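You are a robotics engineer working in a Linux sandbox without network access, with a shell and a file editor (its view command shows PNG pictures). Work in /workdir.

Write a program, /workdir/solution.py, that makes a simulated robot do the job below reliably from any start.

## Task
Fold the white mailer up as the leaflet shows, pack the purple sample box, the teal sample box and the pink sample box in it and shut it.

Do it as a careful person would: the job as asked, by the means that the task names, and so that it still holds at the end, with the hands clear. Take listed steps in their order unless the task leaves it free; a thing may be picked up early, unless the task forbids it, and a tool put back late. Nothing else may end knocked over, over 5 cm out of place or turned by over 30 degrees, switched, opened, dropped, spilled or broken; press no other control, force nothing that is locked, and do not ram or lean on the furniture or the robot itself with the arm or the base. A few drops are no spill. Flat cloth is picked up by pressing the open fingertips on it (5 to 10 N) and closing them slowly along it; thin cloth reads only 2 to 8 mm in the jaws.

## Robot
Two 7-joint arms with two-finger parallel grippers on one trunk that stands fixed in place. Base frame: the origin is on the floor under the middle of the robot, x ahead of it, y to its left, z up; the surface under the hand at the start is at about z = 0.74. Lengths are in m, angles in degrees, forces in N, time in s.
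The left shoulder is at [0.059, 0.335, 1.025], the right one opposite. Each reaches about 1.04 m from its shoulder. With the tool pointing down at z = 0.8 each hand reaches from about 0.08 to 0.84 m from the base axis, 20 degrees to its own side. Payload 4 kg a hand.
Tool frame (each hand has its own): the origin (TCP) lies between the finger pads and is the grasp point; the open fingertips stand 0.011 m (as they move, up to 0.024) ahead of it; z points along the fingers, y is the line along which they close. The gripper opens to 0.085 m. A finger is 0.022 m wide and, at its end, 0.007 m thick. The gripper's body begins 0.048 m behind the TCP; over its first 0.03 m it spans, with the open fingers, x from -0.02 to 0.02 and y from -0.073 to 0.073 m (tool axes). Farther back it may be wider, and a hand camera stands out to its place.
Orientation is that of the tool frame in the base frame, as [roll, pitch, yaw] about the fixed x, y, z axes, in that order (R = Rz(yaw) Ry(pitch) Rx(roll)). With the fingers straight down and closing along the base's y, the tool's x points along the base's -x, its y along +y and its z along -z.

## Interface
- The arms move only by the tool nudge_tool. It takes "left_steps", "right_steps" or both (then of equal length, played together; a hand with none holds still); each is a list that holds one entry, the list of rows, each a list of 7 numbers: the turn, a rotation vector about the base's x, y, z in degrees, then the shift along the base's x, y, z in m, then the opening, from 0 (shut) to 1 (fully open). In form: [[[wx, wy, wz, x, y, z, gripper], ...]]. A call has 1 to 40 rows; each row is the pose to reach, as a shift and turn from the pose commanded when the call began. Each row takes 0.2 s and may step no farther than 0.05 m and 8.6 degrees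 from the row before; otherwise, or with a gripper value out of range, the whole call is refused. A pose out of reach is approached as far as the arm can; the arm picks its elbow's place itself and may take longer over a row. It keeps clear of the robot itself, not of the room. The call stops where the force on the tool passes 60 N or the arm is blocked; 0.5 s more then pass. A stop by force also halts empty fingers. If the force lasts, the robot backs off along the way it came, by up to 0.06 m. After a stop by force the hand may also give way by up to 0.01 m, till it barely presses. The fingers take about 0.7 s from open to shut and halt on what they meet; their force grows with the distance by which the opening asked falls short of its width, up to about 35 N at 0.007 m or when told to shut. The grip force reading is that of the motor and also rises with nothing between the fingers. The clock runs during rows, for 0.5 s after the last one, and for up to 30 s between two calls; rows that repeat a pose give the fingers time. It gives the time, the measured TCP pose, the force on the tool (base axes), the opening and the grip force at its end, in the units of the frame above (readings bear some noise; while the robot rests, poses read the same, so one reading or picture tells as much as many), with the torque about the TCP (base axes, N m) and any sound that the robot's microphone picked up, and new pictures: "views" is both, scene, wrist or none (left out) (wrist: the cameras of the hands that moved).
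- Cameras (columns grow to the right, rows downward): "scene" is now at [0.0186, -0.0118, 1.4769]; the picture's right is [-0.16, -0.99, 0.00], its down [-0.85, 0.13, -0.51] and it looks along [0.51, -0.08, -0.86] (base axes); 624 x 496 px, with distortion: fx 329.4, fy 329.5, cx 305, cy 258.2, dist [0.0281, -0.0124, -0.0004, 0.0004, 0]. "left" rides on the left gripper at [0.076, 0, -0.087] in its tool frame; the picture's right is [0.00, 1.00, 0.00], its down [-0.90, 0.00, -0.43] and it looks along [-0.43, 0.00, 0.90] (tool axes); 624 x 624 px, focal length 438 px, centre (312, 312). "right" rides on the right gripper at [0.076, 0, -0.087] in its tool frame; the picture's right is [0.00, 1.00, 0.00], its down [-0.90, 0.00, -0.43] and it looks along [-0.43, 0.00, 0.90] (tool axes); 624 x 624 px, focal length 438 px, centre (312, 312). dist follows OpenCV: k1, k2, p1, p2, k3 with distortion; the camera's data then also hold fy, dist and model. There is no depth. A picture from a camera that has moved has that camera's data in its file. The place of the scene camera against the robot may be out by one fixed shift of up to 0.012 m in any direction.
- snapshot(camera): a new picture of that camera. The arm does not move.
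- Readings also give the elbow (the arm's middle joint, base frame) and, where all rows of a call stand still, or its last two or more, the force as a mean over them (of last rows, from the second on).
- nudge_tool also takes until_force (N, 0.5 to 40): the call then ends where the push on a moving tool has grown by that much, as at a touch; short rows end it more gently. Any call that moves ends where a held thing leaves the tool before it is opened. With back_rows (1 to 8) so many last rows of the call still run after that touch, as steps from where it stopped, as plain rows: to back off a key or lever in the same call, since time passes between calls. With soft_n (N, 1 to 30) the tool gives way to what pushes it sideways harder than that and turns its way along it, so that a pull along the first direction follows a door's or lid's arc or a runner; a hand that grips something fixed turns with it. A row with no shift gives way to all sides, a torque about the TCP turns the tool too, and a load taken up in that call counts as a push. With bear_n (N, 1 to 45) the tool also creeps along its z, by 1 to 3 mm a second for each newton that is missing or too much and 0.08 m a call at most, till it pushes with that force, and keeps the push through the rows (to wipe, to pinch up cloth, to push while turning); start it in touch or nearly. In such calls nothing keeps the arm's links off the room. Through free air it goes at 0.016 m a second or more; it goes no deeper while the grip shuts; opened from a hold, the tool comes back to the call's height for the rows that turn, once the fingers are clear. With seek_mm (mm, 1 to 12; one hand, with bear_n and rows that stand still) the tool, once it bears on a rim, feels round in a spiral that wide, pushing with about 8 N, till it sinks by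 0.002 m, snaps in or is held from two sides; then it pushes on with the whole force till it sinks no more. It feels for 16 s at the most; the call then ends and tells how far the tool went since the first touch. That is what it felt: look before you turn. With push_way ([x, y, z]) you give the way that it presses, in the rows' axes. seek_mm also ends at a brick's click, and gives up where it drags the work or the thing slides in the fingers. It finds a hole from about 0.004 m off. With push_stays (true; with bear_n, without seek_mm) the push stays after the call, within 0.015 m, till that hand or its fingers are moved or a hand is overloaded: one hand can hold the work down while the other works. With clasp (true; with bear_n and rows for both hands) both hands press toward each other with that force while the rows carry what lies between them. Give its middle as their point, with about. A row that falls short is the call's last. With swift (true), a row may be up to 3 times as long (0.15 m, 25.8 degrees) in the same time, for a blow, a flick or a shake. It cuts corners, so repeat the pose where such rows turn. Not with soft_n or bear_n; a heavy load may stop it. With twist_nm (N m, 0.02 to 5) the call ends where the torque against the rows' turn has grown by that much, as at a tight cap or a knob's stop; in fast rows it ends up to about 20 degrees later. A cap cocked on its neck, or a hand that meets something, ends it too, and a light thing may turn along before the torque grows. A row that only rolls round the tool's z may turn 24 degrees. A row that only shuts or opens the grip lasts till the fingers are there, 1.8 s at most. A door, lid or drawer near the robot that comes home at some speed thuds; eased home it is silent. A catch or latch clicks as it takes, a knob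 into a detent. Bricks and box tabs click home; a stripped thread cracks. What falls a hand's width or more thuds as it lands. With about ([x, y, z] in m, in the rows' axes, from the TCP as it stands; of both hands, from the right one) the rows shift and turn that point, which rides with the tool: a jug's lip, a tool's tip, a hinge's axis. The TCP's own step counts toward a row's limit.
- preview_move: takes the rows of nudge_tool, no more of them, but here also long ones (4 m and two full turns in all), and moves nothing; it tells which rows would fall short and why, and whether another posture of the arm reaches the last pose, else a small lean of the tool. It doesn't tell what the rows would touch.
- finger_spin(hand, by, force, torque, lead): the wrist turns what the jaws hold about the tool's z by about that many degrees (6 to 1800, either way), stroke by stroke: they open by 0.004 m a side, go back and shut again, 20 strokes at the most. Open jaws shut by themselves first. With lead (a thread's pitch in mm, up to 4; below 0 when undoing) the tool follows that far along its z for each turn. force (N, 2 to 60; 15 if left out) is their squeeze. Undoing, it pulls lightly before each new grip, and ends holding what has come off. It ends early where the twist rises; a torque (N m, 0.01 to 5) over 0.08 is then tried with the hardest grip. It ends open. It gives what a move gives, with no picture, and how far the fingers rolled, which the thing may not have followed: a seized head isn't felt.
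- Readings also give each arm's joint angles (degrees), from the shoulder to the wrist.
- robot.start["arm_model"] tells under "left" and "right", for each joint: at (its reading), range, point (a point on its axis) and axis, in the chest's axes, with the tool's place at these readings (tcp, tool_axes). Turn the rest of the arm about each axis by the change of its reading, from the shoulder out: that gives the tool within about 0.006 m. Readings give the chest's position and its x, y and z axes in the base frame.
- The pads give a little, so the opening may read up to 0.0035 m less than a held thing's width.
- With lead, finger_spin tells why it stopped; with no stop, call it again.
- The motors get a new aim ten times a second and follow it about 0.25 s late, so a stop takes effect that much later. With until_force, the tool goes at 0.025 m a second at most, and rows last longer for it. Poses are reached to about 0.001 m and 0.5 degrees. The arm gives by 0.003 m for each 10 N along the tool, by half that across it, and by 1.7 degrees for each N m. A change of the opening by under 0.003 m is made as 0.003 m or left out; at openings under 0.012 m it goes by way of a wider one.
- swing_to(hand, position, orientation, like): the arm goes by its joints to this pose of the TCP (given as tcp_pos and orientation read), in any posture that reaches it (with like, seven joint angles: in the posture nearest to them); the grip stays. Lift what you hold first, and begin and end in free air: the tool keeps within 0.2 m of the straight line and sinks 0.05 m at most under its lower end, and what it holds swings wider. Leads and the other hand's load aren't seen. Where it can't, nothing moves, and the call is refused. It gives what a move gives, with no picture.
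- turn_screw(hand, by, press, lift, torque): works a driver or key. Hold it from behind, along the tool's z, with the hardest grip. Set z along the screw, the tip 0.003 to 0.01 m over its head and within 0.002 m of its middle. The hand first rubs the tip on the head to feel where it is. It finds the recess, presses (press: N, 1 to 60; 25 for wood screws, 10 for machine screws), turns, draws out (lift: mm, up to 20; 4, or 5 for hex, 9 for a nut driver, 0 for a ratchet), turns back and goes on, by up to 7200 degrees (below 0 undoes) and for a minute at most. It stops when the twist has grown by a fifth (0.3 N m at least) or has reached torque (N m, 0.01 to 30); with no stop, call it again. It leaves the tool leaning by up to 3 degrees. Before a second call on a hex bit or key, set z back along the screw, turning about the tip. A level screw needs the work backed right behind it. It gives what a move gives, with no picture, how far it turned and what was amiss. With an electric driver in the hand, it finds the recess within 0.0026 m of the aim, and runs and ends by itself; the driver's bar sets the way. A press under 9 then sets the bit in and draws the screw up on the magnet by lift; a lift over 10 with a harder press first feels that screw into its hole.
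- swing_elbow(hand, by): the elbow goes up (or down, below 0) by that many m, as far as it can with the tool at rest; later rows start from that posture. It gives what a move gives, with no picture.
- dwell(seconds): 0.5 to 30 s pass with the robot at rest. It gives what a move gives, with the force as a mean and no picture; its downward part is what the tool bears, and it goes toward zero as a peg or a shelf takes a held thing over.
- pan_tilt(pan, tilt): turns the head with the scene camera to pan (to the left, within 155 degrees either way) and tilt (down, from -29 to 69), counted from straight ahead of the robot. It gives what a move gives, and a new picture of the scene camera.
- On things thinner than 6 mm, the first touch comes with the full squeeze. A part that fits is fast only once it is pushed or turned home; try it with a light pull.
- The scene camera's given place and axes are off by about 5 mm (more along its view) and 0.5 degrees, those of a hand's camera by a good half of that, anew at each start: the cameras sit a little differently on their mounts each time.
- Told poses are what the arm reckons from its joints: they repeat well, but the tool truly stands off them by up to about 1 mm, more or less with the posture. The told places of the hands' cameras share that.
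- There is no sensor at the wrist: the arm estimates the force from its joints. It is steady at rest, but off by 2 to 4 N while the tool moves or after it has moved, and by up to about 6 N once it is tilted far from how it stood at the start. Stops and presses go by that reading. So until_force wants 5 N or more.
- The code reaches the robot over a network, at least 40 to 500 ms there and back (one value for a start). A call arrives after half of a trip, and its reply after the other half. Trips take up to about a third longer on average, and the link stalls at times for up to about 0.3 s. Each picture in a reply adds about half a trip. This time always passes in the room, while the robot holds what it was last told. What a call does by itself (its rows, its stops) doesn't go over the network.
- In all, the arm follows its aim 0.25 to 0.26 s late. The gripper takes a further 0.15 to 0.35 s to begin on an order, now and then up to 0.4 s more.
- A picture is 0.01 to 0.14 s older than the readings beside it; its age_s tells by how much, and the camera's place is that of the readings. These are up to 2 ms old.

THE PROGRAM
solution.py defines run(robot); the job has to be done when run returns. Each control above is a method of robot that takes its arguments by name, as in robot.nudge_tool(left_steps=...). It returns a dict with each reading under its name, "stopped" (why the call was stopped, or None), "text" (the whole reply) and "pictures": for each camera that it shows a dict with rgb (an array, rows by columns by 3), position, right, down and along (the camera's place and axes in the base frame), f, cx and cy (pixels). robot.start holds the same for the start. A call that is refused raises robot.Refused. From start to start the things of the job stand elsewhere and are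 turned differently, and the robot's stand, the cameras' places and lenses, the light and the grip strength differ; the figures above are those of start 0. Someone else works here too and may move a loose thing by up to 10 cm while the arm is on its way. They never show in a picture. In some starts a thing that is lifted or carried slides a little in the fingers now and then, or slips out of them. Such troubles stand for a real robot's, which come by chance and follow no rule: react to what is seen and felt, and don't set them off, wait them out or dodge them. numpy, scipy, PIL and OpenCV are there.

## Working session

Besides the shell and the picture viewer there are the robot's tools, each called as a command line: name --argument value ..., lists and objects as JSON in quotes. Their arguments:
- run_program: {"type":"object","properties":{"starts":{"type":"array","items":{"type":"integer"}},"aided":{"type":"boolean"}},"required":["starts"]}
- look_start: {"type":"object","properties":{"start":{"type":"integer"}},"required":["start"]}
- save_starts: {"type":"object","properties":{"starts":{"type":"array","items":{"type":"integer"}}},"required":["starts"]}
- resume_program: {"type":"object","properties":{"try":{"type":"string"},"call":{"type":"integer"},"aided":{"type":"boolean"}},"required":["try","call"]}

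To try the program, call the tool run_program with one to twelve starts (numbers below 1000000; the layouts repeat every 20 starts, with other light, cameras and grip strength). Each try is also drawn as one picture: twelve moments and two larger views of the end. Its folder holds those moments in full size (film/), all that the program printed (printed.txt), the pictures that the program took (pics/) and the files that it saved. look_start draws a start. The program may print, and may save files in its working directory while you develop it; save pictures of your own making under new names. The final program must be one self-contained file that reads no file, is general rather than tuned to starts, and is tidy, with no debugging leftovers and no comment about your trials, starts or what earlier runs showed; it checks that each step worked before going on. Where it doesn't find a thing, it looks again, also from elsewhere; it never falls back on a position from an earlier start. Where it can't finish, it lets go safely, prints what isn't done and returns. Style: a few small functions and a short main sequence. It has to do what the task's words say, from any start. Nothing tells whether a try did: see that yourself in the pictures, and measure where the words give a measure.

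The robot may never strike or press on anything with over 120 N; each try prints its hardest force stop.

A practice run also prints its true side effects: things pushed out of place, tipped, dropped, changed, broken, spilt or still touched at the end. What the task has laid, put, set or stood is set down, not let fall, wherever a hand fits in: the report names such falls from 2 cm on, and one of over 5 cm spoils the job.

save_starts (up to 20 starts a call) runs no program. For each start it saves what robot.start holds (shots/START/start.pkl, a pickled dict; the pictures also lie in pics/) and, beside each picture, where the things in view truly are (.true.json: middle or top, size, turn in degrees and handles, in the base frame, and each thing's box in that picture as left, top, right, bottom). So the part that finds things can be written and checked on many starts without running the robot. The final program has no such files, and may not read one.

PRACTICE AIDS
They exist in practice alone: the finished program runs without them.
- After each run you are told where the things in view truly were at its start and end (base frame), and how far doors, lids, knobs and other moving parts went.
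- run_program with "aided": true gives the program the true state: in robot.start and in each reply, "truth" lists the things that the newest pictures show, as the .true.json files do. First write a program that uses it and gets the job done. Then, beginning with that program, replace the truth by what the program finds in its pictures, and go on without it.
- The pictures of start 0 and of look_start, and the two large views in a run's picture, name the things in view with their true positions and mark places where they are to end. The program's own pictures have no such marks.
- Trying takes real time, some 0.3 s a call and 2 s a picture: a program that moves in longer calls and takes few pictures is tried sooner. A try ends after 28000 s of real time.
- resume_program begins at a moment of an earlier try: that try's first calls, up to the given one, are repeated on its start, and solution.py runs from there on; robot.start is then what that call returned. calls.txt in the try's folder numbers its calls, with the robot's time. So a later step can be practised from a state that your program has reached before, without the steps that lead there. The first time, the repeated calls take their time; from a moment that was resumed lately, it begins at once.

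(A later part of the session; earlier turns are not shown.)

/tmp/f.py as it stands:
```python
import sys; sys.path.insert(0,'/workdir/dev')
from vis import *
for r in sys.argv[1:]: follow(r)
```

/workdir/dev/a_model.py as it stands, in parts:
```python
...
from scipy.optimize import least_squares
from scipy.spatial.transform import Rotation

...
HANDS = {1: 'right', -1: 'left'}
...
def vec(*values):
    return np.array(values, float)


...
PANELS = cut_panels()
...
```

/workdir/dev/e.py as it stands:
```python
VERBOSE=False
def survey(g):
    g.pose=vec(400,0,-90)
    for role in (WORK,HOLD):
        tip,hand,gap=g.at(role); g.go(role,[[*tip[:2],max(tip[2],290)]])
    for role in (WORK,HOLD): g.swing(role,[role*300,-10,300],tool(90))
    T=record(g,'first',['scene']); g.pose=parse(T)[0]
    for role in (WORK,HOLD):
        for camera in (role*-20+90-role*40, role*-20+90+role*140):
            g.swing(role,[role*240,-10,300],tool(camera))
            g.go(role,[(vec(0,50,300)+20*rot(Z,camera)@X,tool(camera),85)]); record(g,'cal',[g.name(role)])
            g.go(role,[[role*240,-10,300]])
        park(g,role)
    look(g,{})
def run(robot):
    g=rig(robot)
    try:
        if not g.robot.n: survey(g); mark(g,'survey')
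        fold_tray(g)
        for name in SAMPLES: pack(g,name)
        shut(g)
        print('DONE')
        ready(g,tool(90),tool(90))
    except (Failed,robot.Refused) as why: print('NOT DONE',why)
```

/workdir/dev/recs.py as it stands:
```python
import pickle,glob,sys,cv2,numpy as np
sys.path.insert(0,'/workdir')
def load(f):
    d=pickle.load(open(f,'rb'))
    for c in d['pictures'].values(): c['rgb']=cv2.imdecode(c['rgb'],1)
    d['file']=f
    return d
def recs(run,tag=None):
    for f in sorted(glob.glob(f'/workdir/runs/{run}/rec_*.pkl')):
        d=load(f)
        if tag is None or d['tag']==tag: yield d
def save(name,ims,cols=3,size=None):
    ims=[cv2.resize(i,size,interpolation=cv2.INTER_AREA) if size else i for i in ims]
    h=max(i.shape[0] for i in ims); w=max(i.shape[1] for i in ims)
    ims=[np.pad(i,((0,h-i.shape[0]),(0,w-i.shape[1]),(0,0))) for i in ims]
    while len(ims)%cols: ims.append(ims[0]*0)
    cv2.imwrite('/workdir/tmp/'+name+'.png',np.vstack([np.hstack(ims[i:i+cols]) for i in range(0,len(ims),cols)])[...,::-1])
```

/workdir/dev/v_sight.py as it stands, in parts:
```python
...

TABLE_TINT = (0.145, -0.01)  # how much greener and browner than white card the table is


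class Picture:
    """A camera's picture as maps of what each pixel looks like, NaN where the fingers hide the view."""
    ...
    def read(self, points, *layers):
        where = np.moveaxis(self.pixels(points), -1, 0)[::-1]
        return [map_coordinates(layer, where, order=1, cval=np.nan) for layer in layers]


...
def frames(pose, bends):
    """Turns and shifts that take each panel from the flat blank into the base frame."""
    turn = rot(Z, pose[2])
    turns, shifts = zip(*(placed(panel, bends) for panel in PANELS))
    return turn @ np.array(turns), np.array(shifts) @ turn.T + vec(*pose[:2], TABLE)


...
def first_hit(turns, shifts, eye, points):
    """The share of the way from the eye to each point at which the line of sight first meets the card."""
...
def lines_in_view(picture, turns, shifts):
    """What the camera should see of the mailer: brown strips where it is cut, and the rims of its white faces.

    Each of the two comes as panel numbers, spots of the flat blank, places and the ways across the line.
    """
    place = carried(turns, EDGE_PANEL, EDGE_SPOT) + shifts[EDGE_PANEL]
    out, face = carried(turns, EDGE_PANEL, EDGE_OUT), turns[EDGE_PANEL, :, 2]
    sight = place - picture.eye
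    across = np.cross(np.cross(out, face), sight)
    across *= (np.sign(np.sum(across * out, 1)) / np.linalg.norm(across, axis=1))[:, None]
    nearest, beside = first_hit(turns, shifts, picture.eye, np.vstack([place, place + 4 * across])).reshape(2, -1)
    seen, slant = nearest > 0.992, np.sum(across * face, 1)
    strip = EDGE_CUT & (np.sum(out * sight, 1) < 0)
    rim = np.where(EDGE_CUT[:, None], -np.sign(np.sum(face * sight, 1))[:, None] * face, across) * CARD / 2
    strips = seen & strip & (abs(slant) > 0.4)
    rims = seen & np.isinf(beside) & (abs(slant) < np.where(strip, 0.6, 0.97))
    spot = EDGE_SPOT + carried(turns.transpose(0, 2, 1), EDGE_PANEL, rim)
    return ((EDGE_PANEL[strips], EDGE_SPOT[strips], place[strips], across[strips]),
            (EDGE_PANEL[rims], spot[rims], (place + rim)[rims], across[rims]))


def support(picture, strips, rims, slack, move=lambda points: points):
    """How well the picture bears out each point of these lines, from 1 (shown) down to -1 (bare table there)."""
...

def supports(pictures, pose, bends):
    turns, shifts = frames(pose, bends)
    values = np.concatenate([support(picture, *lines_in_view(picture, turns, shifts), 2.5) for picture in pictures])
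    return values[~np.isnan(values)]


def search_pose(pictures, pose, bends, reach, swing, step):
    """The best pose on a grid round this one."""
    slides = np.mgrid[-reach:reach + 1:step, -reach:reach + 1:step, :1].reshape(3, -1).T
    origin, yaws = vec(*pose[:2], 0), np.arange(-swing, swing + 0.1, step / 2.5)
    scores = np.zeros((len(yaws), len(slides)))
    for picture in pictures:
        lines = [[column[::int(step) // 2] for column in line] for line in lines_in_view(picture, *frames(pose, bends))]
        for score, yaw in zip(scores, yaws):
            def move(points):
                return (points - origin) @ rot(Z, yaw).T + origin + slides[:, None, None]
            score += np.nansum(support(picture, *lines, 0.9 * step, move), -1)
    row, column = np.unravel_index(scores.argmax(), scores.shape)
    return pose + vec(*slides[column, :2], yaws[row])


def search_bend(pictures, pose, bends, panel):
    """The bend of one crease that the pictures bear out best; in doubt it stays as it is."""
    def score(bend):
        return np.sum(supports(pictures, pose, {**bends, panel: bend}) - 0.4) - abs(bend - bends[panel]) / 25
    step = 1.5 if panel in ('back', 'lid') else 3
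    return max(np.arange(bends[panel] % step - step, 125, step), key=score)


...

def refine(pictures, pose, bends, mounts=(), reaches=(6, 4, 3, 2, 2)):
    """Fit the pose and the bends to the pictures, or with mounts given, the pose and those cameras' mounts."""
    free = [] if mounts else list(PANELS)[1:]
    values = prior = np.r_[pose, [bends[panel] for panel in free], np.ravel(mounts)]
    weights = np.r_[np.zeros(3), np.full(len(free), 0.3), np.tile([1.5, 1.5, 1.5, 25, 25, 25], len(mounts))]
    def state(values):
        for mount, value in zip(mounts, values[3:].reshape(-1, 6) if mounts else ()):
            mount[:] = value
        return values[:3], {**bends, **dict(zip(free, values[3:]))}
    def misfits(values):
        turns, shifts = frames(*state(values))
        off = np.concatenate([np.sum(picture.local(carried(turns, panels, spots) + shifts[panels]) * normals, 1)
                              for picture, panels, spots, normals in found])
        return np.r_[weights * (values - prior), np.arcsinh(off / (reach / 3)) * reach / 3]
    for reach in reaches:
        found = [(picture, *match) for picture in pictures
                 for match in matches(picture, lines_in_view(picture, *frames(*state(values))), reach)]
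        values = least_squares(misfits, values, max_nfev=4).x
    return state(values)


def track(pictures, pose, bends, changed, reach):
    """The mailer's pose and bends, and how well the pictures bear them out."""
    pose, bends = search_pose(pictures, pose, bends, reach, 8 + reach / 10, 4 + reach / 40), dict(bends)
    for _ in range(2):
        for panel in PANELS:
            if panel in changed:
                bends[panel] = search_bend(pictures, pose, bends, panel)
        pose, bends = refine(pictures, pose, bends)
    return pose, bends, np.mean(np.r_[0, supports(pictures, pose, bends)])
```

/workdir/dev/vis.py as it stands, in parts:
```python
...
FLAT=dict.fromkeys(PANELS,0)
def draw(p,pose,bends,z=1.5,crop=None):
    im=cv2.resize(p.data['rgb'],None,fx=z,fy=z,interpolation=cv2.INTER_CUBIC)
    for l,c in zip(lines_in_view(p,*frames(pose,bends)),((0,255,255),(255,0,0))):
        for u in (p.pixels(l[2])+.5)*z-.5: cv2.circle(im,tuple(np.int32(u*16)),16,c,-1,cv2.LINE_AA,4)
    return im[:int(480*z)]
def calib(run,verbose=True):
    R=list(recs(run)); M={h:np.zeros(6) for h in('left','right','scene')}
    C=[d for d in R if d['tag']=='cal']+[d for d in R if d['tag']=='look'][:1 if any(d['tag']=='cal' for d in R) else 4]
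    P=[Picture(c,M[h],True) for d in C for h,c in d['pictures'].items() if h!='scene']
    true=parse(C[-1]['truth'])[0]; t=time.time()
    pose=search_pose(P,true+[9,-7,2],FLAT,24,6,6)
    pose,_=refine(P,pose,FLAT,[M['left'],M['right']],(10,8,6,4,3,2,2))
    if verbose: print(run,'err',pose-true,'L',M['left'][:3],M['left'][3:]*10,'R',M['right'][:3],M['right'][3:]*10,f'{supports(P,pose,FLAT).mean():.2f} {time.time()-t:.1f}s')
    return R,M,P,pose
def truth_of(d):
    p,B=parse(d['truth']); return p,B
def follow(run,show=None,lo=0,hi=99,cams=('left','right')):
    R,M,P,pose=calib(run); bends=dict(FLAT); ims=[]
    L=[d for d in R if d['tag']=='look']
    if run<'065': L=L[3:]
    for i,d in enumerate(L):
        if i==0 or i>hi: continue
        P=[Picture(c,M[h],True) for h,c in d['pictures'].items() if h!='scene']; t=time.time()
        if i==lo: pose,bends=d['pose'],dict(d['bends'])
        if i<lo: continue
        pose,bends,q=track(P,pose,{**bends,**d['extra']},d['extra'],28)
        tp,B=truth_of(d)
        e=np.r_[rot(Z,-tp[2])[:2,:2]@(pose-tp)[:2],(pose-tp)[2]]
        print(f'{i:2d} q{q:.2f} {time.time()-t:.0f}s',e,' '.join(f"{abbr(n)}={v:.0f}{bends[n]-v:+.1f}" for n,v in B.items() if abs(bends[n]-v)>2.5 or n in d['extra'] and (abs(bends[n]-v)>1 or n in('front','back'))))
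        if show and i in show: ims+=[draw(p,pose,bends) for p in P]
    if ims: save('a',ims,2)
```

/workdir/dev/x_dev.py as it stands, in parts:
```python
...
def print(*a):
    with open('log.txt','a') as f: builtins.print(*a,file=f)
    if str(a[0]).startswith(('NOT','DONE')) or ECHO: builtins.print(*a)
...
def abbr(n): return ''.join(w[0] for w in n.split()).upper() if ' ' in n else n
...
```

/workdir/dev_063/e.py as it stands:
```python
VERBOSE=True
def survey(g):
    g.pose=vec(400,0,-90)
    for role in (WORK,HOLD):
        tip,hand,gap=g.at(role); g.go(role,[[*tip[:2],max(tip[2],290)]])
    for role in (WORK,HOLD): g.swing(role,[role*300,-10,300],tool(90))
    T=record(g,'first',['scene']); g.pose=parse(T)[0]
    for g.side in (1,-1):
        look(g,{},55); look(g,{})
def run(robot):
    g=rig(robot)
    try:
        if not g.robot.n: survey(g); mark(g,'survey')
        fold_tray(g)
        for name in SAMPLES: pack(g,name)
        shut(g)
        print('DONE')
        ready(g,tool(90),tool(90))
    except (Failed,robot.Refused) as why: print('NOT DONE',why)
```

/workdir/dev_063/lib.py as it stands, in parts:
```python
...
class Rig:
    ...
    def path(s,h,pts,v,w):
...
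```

View /workdir/tmp/a.png

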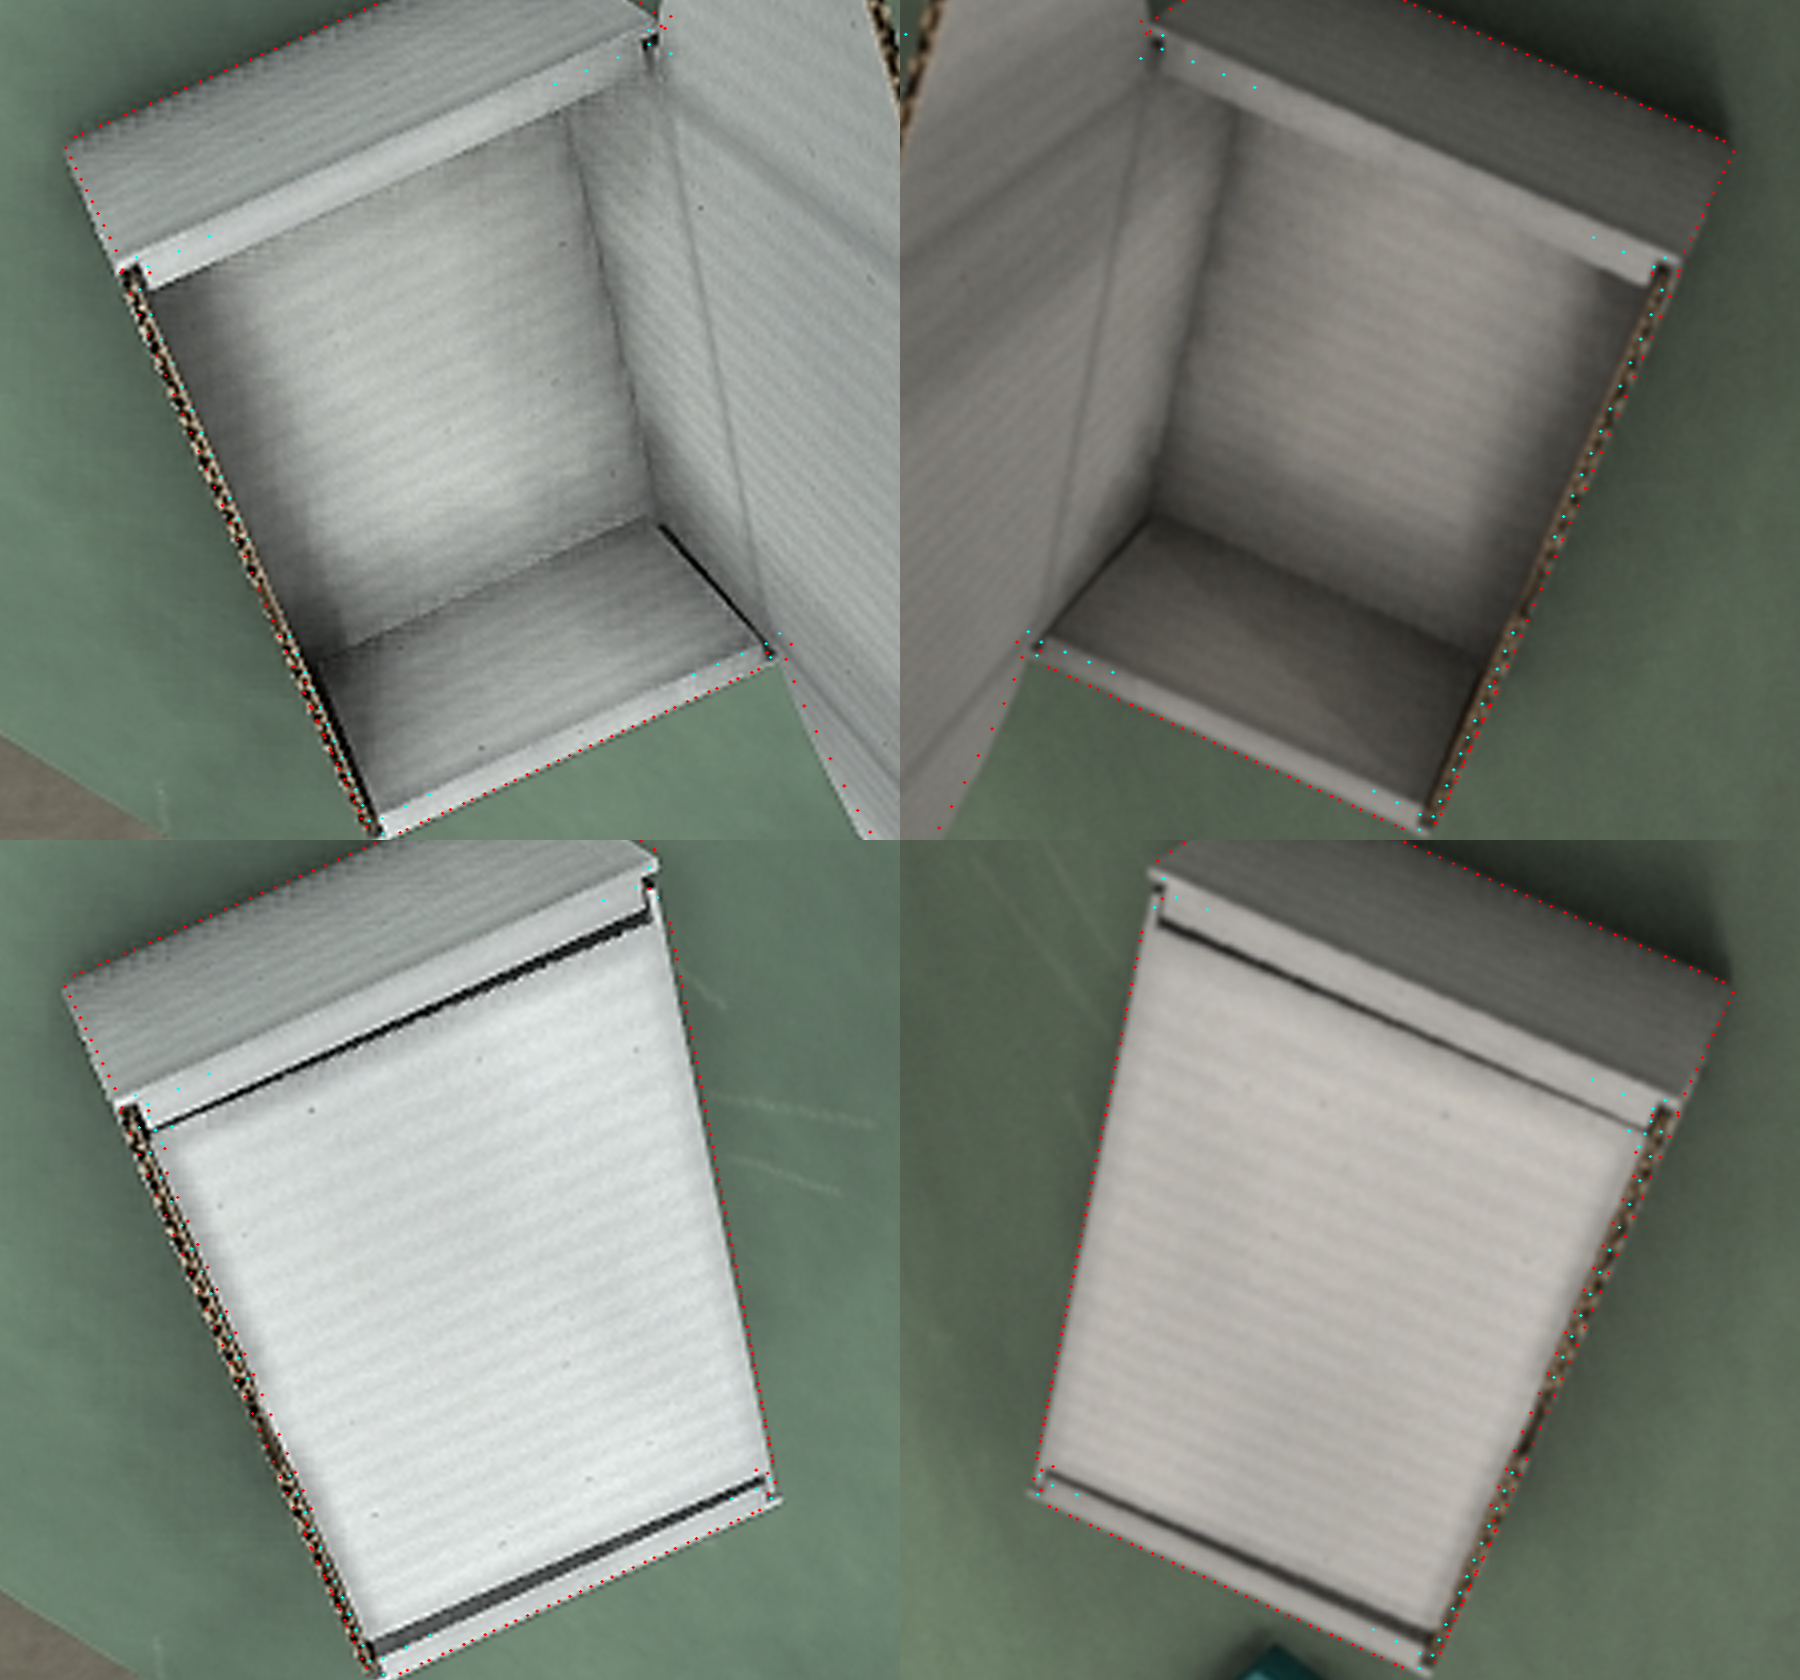

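```bash
cd /workdir; python3 - <<'EOF'
s=open('dev/v_sight.py').read()
s=s.replace('''    nearest, beside = first_hit(turns, shifts, picture.eye, np.vstack([place, place + 4 * across])).reshape(2, -1)
    seen, slant = nearest > 0.992, np.sum(across * face, 1)
''','''    hits = first_hit(turns, shifts, picture.eye, np.vstack([place + off * across for off in (0, 2, 4.5)])).reshape(3, -1)
    seen, slant = hits[0] > 0.999, np.sum(across * face, 1)
''').replace("np.isinf(beside)","np.isinf(hits[1:]).all(0)")
a=s.index("def supports("); b=s.index("def search_pose")
s=s[:a]+'''def evidence(pictures, pose, bends):
    """How much line the pictures should show, and how much of it they bear out. Lines that coincide count once."""
    turns, shifts = frames(pose, bends)
    total = np.zeros(2)
    for picture in pictures:
        lines = lines_in_view(picture, turns, shifts)
        pixels = [picture.pixels(line[2]) for line in lines]
        shares = np.concatenate([1 / np.maximum(0, 1 - cdist(own, own) / 9).sum(1) for own in pixels])
        values = support(picture, *lines, 2.5)
        total += shares[~np.isnan(values)].sum(), np.nansum(shares * values)
    return total


'''+s[b:]
s=s.replace("return np.sum(supports(pictures, pose, {**bends, panel: bend}) - 0.4) - abs(bend - bends[panel]) / 25","return evidence(pictures, pose, {**bends, panel: bend}) @ (-0.4, 1) - abs(bend - bends[panel]) / 25")
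s=s.replace('''def refine(''','''def latched(bends):
    """The bends that are held fast by side walls that are rolled in."""
    sides = [side for side in HANDS.values() if bends[side + ' outer'] > 84 and bends[side + ' top'] + bends[side + ' inner'] > 165]
    wall = {'front ear': 89.5, 'back ear': 89.5, 'outer': 89.6, 'top': 93, 'inner': 86.5}
    ends = {'front': 89.5, 'back': 89.5} if len(sides) == 2 else {}
    return {**ends, **{f'{side} {name}': bend for side in sides for name, bend in wall.items()}}


def refine(''')
s=s.replace("    free = [] if mounts else list(PANELS)[1:]\n","    bends = {**bends, **latched(bends)}\n    free = [] if mounts else [panel for panel in PANELS if panel not in ('floor', *latched(bends))]\n")
s=s.replace("    return pose, bends, np.mean(np.r_[0, supports(pictures, pose, bends)])","    due, shown = evidence(pictures, pose, bends)\n    return pose, bends, shown / (due + 10)")
open('dev/v_sight.py','w').write(s)
s=open('dev/a_model.py').read()
s=s.replace("from scipy.spatial.transform","from scipy.spatial.distance import cdist\nfrom scipy.spatial.transform")
open('dev/a_model.py','w').write(s)
s=open('dev/vis.py').read()
s=s.replace("{supports(P,pose,FLAT).mean():.2f}","{evidence(P,pose,FLAT)}")
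open('dev/vis.py','w').write(s)
EOF
dev/mk dev/e.py; export OMP_NUM_THREADS=1 OPENBLAS_NUM_THREADS=1; python3 /tmp/f.py 065_start21 065_start39 > /tmp/o1 2>&1 & python3 /tmp/f.py 065_start33 063_start2 > /tmp/o2 2>&1; wait; cat /tmp/o1 /tmp/o2
```

```text
065_start21 err [-0.3  1.1  0. ] L [ 1.4 -5.1  1.9] [ 2.3  0.8 -0.8] R [-1.5 -1.2  1.8] [ 0.4 -0.5  0. ] [906.4 883.6] 1.0s
 1 q0.88 2s [-1.2  0.1 -0.1] front=53-0.3
 2 q0.90 2s [-1.   0.2 -0.3] front=75-0.1
 3 q0.90 2s [-0.9  0.5 -0.3] front=86-0.2
 4 q0.94 3s [-0.7  0.1  0.1] back=37-0.2
 5 q0.91 3s [-0.9 -0.   0.1] back=76-0.4
 6 q0.89 6s [-0.8  0.6 -0. ] front=80-0.3 back=57+0.1
 7 q0.88 6s [-0.5  0.7 -0.2] LFE=90-1.1 front=81-0.1 back=59+0.1
 8 q0.89 3s [-0.7  0.6 -0.2] back=76+0.5
 9 q0.88 3s [-1.1  0.7 -0.3] RI=28+1.4 RT=1-2.5
10 q0.86 8s [-1.1  1.1  0.1] front=88-0.5 back=88+0.8
11 q0.84 3s [-0.9  1.1  0.1] 
12 q0.74 8s [-0.9  0.7  0.1] front=89+0.3
13 q0.74 1s [-1.   0.7  0.1] 
14 q0.74 1s [-0.7  0.8  0. ] 
15 q0.74 1s [-0.7  0.9  0. ] 
16 q0.74 2s [-1.1  0.4 -0. ] 
17 q0.74 2s [-0.9  1.1  0.1] 
18 q0.76 3s [-0.9  0.4  0.4] 
19 q0.80 2s [-0.9 -1.1 -0. ] LW=94+2.9 lid=51+1.8
20 q0.69 3s [-1.1  0.5  0.3] LW=94+3.0
21 q0.78 3s [-0.9 -0.2  0.1] LW=94+3.0 lid=92-7.7 tuck=88+2.1
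065_start39 err [ 0.  -0.3 -0.1] L [-0.1 -2.9 -4.6] [ 1.  -0.3 -0.5] R [-1.8  1.3 -1.1] [-0.2  0.1  0.2] [901.7 874.1] 1.1s
 1 q0.86 2s [ 0.   0.2 -0.1] front=53-0.2
 2 q0.88 2s [0.1 0.1 0.3] front=84-0.1
 3 q0.93 3s [ 0.2  0.  -0.2] 
 4 q0.90 3s [ 0.3  0.2 -0.2] back=76+0.0
 5 q0.88 6s [0.2 0.3 0.1] front=81-0.1 back=59+0.2
 6 q0.87 6s [ 0.2 -0.  -0.2] front=80-0.0 back=59+0.5
 7 q0.89 3s [ 0.4 -0.1  0.2] back=77+0.5
 8 q0.87 3s [ 0.6  0.2 -0.3] 
 9 q0.81 8s [0.3 0.2 0.1] front=88+0.0 back=89+0.5
10 q0.82 3s [-0.3  0.4  0.1] LI=29-1.5
11 q0.77 8s [ 0.5 -0.1  0.2] front=89+0.6
12 q0.73 1s [0.1 0.1 0.1] 
13 q0.73 1s [0.2 0.3 0.1] 
14 q0.73 1s [0.4 0.1 0.2] 
15 q0.72 2s [ 0.3  0.5 -0. ] LW=98+1.2
16 q0.72 2s [0.3 0.3 0.1] 
17 q0.73 3s [ 0.1  0.2 -0. ] tuck=60-1.1 lid=6+1.4
18 q0.78 3s [ 0.1 -1.9 -0.1] RW=98+2.9 lid=51+1.6
19 q0.69 3s [ 0.5 -0.  -0.2] RW=98+2.9 tuck=101+1.2
20 q0.77 3s [ 0.  -1.4 -0.2] RW=98+2.9 lid=92-8.3 tuck=88+2.8
065_start33 err [-0.7 -0.2 -0.1] L [-1.5 -1.7  2.6] [ 0.5 -1.5  0.1] R [ 0.9 -0.9 -4.9] [ 0.1  0.1 -1.6] [899.5 869.8] 1.0s
 1 q0.85 2s [ 0.7 -0.5 -0. ] front=53-0.5
 2 q0.88 2s [ 0.3 -0.   0.2] front=84-0.2
 3 q0.94 3s [ 0.9 -0.7 -0.2] back=38-0.5
 4 q0.89 3s [ 0.7 -0.2 -0.2] back=76+0.1
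 5 q0.86 6s [ 0.8 -0.8  0.1] LFE=91-1.1 front=80-0.1 back=59-0.6
 6 q0.86 6s [ 0.1 -0.4  0.3] front=80+0.0 back=58+0.1
 7 q0.86 3s [ 0.5 -0.3  0.3] back=77+0.3
 8 q0.84 3s [-0.  -0.7  0.2] RI=28+2.4 RT=1-3.3
 9 q0.80 8s [ 0.3 -0.7  0.2] front=88-0.2 back=89+0.0
10 q0.82 3s [0.4 0.2 0.3] LI=29-1.5
11 q0.73 8s [ 0.5 -0.2  0.3] front=89+0.0
12 q0.73 1s [ 0.7 -0.3  0.2] 
13 q0.73 1s [ 0.5 -0.2  0.3] 
14 q0.73 1s [ 0.4 -0.5  0.2] 
15 q0.73 2s [ 0.5 -0.1  0.4] 
16 q0.72 2s [ 0.3 -0.3  0.4] 
17 q0.74 3s [ 0.6 -0.6  0.5] tuck=61-1.2 lid=7+1.2
18 q0.80 2s [ 0.7 -2.3  0.1] LW=101+3.0 RW=97+3.6 lid=51+1.8
19 q0.69 3s [ 0.4 -0.9  0.2] LW=100+3.1 RW=97+3.6
20 q0.77 3s [ 0.6 -1.6  0.2] LW=100+3.1 RW=97+3.5 lid=92-8.0 tuck=88+2.5
063_start2 err [ 0.3  0.7 -0. ] L [-1.6  2.  -0.3] [-0.2  0.1 -1.4] R [-2.2  1.9  3.2] [-0.2 -1.3  1.1] [499.6 499.5] 0.8s
 1 q0.92 1s [-1.5  0.3 -0.4] front=54-0.2
 2 q0.91 1s [-1.6  0.2 -0.3] front=85+0.0
 3 q0.93 2s [-1.3  0.2 -0.1] tuck=1-2.7 back=37-0.3
 4 q0.85 2s [-1.5  0.2 -0.1] back=77-0.5
 5 q0.87 3s [ 0.8 -0.4  0.2] front=81-0.6 back=60-0.7
 6 q0.89 3s [-1.8  0.2  0. ] LFE=90+1.1 back=58-0.6 front=81-0.3
 7 q0.87 2s [-1.4  0.6 -0.2] back=78-0.5
 8 q0.87 2s [ 0.9 -0.3  0.4] RI=29+1.6
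 9 q0.87 5s [0.7 0.1 0.3] front=88-0.3 back=88-0.1
10 q0.86 2s [-2.   0.5 -0.4] LI=29+3.1
11 q0.83 4s [-1.5  0.1 -0.2] back=89+0.2 front=89+0.6
12 q0.82 1s [-1.3  1.6  0. ] 
13 q0.80 1s [-1.7  1.4  0.1] 
14 q0.73 1s [0.  1.4 0.3] 
15 q0.67 1s [-1.8  4.9 -0.6] LW=100-1.3
16 q0.74 1s [0.4 2.9 0.5] RW=96-1.4
17 q0.69 2s [-1.8  4.8 -0.5] tuck=60-3.1 lid=6+3.3
18 q0.81 1s [-1.6 -1.9 -0.3] lid=51+1.3
19 q0.66 2s [-1.2  0.9 -0.1] lid=71-1.7
20 q0.65 2s [-1.6 -0.1 -0.3] lid=92-3.4 tuck=88+3.4
```

```bash
cd /workdir; python3 - <<'EOF'
s=open('dev/v_sight.py').read()
s=s.replace('''        pixels = [picture.pixels(line[2]) for line in lines]
        shares = np.concatenate([1 / np.maximum(0, 1 - cdist(own, own) / 9).sum(1) for own in pixels])
''','''        pixels = picture.pixels(np.vstack([line[2] for line in lines]))
        shares = 1 / np.maximum(0, 1 - cdist(pixels, pixels) / 9).sum(1)
''')
open('dev/v_sight.py','w').write(s)
EOF
dev/mk dev/e.py; cat > /tmp/g.py <<'EOF'
import sys; sys.path.insert(0,'/workdir/dev')
from vis import *
run,mode=sys.argv[1:3]; R,M,P,pose=calib(run); L=[d for d in R if d['tag']=='look']; rng=np.random.default_rng(0)
for i,d in enumerate(L[:-1]):
    P=[Picture(c,M[h],True) for h,c in d['pictures'].items() if h!='scene']; tp,B=truth_of(d); b={**d['bends'],**d['extra'],**B}; t=time.time()
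    if mode=='noeffect':
        ex=L[i+1]['extra']
        if not ex: continue
        pose,bends,q=track(P,tp+[6,-9,2],{**b,**ex},ex,28); o=list(ex)[0]
    else:
        if i%2: continue
        a=rng.uniform(0,6.3); st=tp+[100*np.cos(a),100*np.sin(a),rng.uniform(-8,8)]
        o=f"narrow q{track(P,st,b,d['extra'],28)[2]:.2f}"; t=time.time()
        pose,bends,q=track(P,st,b,d['extra'],120)
    print(f'{i:2d} {o} q{q:.2f} {time.time()-t:.0f}s',pose-tp,' '.join(f"{abbr(n)}={v:.0f}{bends[n]-v:+.1f}" for n,v in b.items() if abs(bends[n]-v)>3.5))
if mode=='noeffect': follow(run,lo=len(L)-3)
EOF
export OMP_NUM_THREADS=1 OPENBLAS_NUM_THREADS=1; python3 /tmp/g.py 065_start21 noeffect > /tmp/o1 2>&1 & python3 /tmp/g.py 065_start33 moved > /tmp/o2 2>&1; wait; cat /tmp/o1 /tmp/o2
```

```text
065_start21 err [-0.3  1.1  0. ] L [ 1.4 -5.1  1.9] [ 2.3  0.8 -0.8] R [-1.5 -1.2  1.8] [ 0.4 -0.5  0. ] [877.9 866. ] 1.1s
 0 front q0.93 2s [-0.4  1.   0. ] 
 1 front q0.91 2s [-0.4  1.2 -0.1] 
 2 front q0.92 2s [-0.2  1.  -0.3] 
 3 back q0.92 3s [ 0.1  1.  -0.3] 
 4 back q0.95 3s [-0.2  0.7  0.1] 
 5 right back ear q0.91 6s [-0.4  0.8  0.1] 
 6 left back ear q0.91 6s [ 0.2  0.9 -0. ] 
 7 back q0.90 3s [ 0.4  0.8 -0.2] 
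 8 right outer q0.90 3s [ 0.3  0.9 -0.2] 
 9 right outer q0.84 8s [ 0.4  1.3 -0.2] RT=1+91.2 RI=28+57.9
10 left outer q0.87 3s [0.5 1.5 0. ] 
11 left outer q0.81 8s [0.7 1.3 0.1] LBE=81+3.6 LT=1+92.0 LI=29+57.8
15 left wing q0.77 2s [0.5 1.  0. ] 
16 right wing q0.77 2s [-0.1  1.1 -0. ] 
17 tuck q0.77 3s [0.6 1.3 0.1] 
18 lid q0.79 2s [0.1 1.  0.4] 
19 lid q0.84 3s [-1.4  0.4 -0. ] 
20 lid q0.75 3s [0.  1.2 0.3] lid=72+14.4 tuck=102-13.6
065_start21 err [-0.3  1.1  0. ] L [ 1.4 -5.1  1.9] [ 2.3  0.8 -0.8] R [-1.5 -1.2  1.8] [ 0.4 -0.5  0. ] [877.9 866. ] 1.0s
19 q0.84 2s [-0.9 -1.1 -0. ] LW=94+2.9 lid=51+1.8
20 q0.73 3s [-1.1  0.5  0.3] LW=94+3.0
21 q0.82 3s [-0.9 -0.2  0.1] LW=94+3.0 lid=92-7.7 tuck=88+1.8
065_start33 err [-0.7 -0.2 -0.1] L [-1.5 -1.7  2.6] [ 0.5 -1.5  0.1] R [ 0.9 -0.9 -4.9] [ 0.1  0.1 -1.6] [870.5 853.8] 1.1s
 0 narrow q0.01 q0.92 2s [-0.7 -0.2 -0.1] 
 2 narrow q-0.04 q0.91 3s [-0.1 -0.3  0.2] 
 4 narrow q0.01 q0.89 4s [-0.4 -0.6 -0.2] 
 6 narrow q0.19 q0.88 7s [-0.4  0.1  0.3] 
 8 narrow q-0.18 q0.85 4s [-0.6  0.3  0.2] 
10 narrow q-0.12 q0.84 4s [ 0.1 -0.4  0.3] 
12 narrow q-0.21 q0.76 2s [-0.5 -0.5  0.2] 
14 narrow q-0.15 q0.76 1s [-0.6 -0.2  0.2] 
16 narrow q-0.13 q0.76 2s [-0.4 -0.2  0.4] 
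18 narrow q-0.15 q0.84 3s [-2.4  0.3  0.1] RW=97+3.5
```

```bash
cd /workdir; python3 - <<'EOF'
s=open('dev/v_sight.py').read()
a=s.index("def track(")
s=s[:a]+'''def track(pictures, pose, bends, expected, reach):
    """The mailer's pose and bends after a step that may or may not have worked, and how well the pictures show them."""
    def settle(pose, bends):
        for panel in PANELS:
            if panel in expected:
                bends = {**bends, panel: search_bend(pictures, pose, bends, panel)}
        return refine(pictures, pose, bends)
    guesses = [{**bends, **expected}] + [bends] * bool(expected)
    fits = [settle(search_pose(pictures, pose, guess, reach, 8 + reach / 10, 4 + reach / 40), guess) for guess in guesses]
    fit = settle(*max(fits, key=lambda fit: evidence(pictures, *fit) @ WORTH))
    due, shown = evidence(pictures, *fit)
    return *fit, shown / (due + 10)
'''
s=s.replace("@ (-0.4, 1)","@ WORTH").replace("than white card the table is\n","than white card the table is\nWORTH = (-0.4, 1)  # what a line costs that should be seen, and what it earns if it is\n")
open('dev/v_sight.py','w').write(s)
s=open('dev/vis.py').read()
s=s.replace("track(P,pose,{**bends,**d['extra']},d['extra'],28)","track(P,pose,bends,d['extra'],28)")
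open('dev/vis.py','w').write(s)
EOF
sed -i 's/{\*\*b,\*\*ex},ex/b,ex/' /tmp/g.py; dev/mk dev/e.py; export OMP_NUM_THREADS=1 OPENBLAS_NUM_THREADS=1; python3 /tmp/g.py 065_start21 noeffect > /tmp/o1 2>&1 &
dev/py <<'EOF'
from vis import *
R,M,P,pose=calib('065_start33'); L=[d for d in R if d['tag']=='look']; ims=[]
d=L[20]; tp,B=truth_of(d); b={**d['bends'],**d['extra'],**B}
P=[Picture(d['pictures'][h],M[h],True) for h in('left','right')]
for lid in range(93,70,-2): print(lid,evidence(P,tp+[-.5,-.2,0],{**b,'lid':lid}),round(evidence(P,tp+[-.5,-.2,0],{**b,'lid':lid})@WORTH,1))
for lid in(91,84):
    for p in P:
        c=p.pixels(vec(*tp[:2],775))*3
        ims.append(draw(p,tp+[-.5,-.2,0],{**b,'lid':lid},3)[int(c[1])-360:int(c[1])+360,int(c[0])-360:int(c[0])+360])
save('a',ims,2)
EOF
wait; cat /tmp/o1
```

```text
065_start33 err [-0.7 -0.2 -0.1] L [-1.5 -1.7  2.6] [ 0.5 -1.5  0.1] R [ 0.9 -0.9 -4.9] [ 0.1  0.1 -1.6] [870.5 853.8] 1.0s
93 [137.9 108.4] 53.2
91 [137.9 108.6] 53.5
89 [137.9 108.8] 53.7
87 [131. 117.] 64.6
85 [131.5 117.6] 65.0
83 [131.4 118.1] 65.5
81 [132.3 116.6] 63.7
79 [134.4 107.1] 53.3
77 [117.7  80.7] 33.6
75 [137.4  58.6] 3.7
73 [141.5  51.6] -5.0
71 [143.5  46.4] -11.0
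065_start21 err [-0.3  1.1  0. ] L [ 1.4 -5.1  1.9] [ 2.3  0.8 -0.8] R [-1.5 -1.2  1.8] [ 0.4 -0.5  0. ] [877.9 866. ] 1.0s
 0 front q0.93 3s [-0.4  1.   0. ] 
 1 front q0.91 3s [-0.4  1.2 -0.1] 
 2 front q0.92 3s [-0.2  1.  -0.3] 
 3 back q0.92 5s [ 0.1  1.  -0.3] 
 4 back q0.95 5s [-0.2  0.7  0.1] 
 5 right back ear q0.91 9s [-0.4  0.8  0.1] 
 6 left back ear q0.91 9s [ 0.2  0.9 -0. ] 
 7 back q0.90 5s [ 0.4  0.8 -0.2] 
 8 right outer q0.90 5s [ 0.3  0.9 -0.2] 
 9 right outer q0.88 13s [ 0.3  1.3 -0.3] 
10 left outer q0.87 4s [0.5 1.5 0. ] 
11 left outer q0.85 12s [0.7 1.2 0.1] LBE=81+3.6
15 left wing q0.77 3s [0.5 1.  0. ] 
16 right wing q0.77 3s [-0.1  1.1 -0. ] 
17 tuck q0.77 5s [0.6 1.3 0.1] 
18 lid q0.79 4s [0.1 1.  0.4] 
19 lid q0.84 5s [-1.4  0.4 -0. ] 
20 lid q0.73 5s [0.1 1.3 0.3] 
065_start21 err [-0.3  1.1  0. ] L [ 1.4 -5.1  1.9] [ 2.3  0.8 -0.8] R [-1.5 -1.2  1.8] [ 0.4 -0.5  0. ] [877.9 866. ] 1.0s
19 q0.84 3s [-0.9 -1.1 -0. ] LW=94+2.9 lid=51+1.8
20 q0.73 5s [-1.1  0.5  0.3] LW=94+3.0
21 q0.82 4s [-0.9 -0.2  0.1] LW=94+3.0 lid=92-7.7 tuck=88+1.8
```

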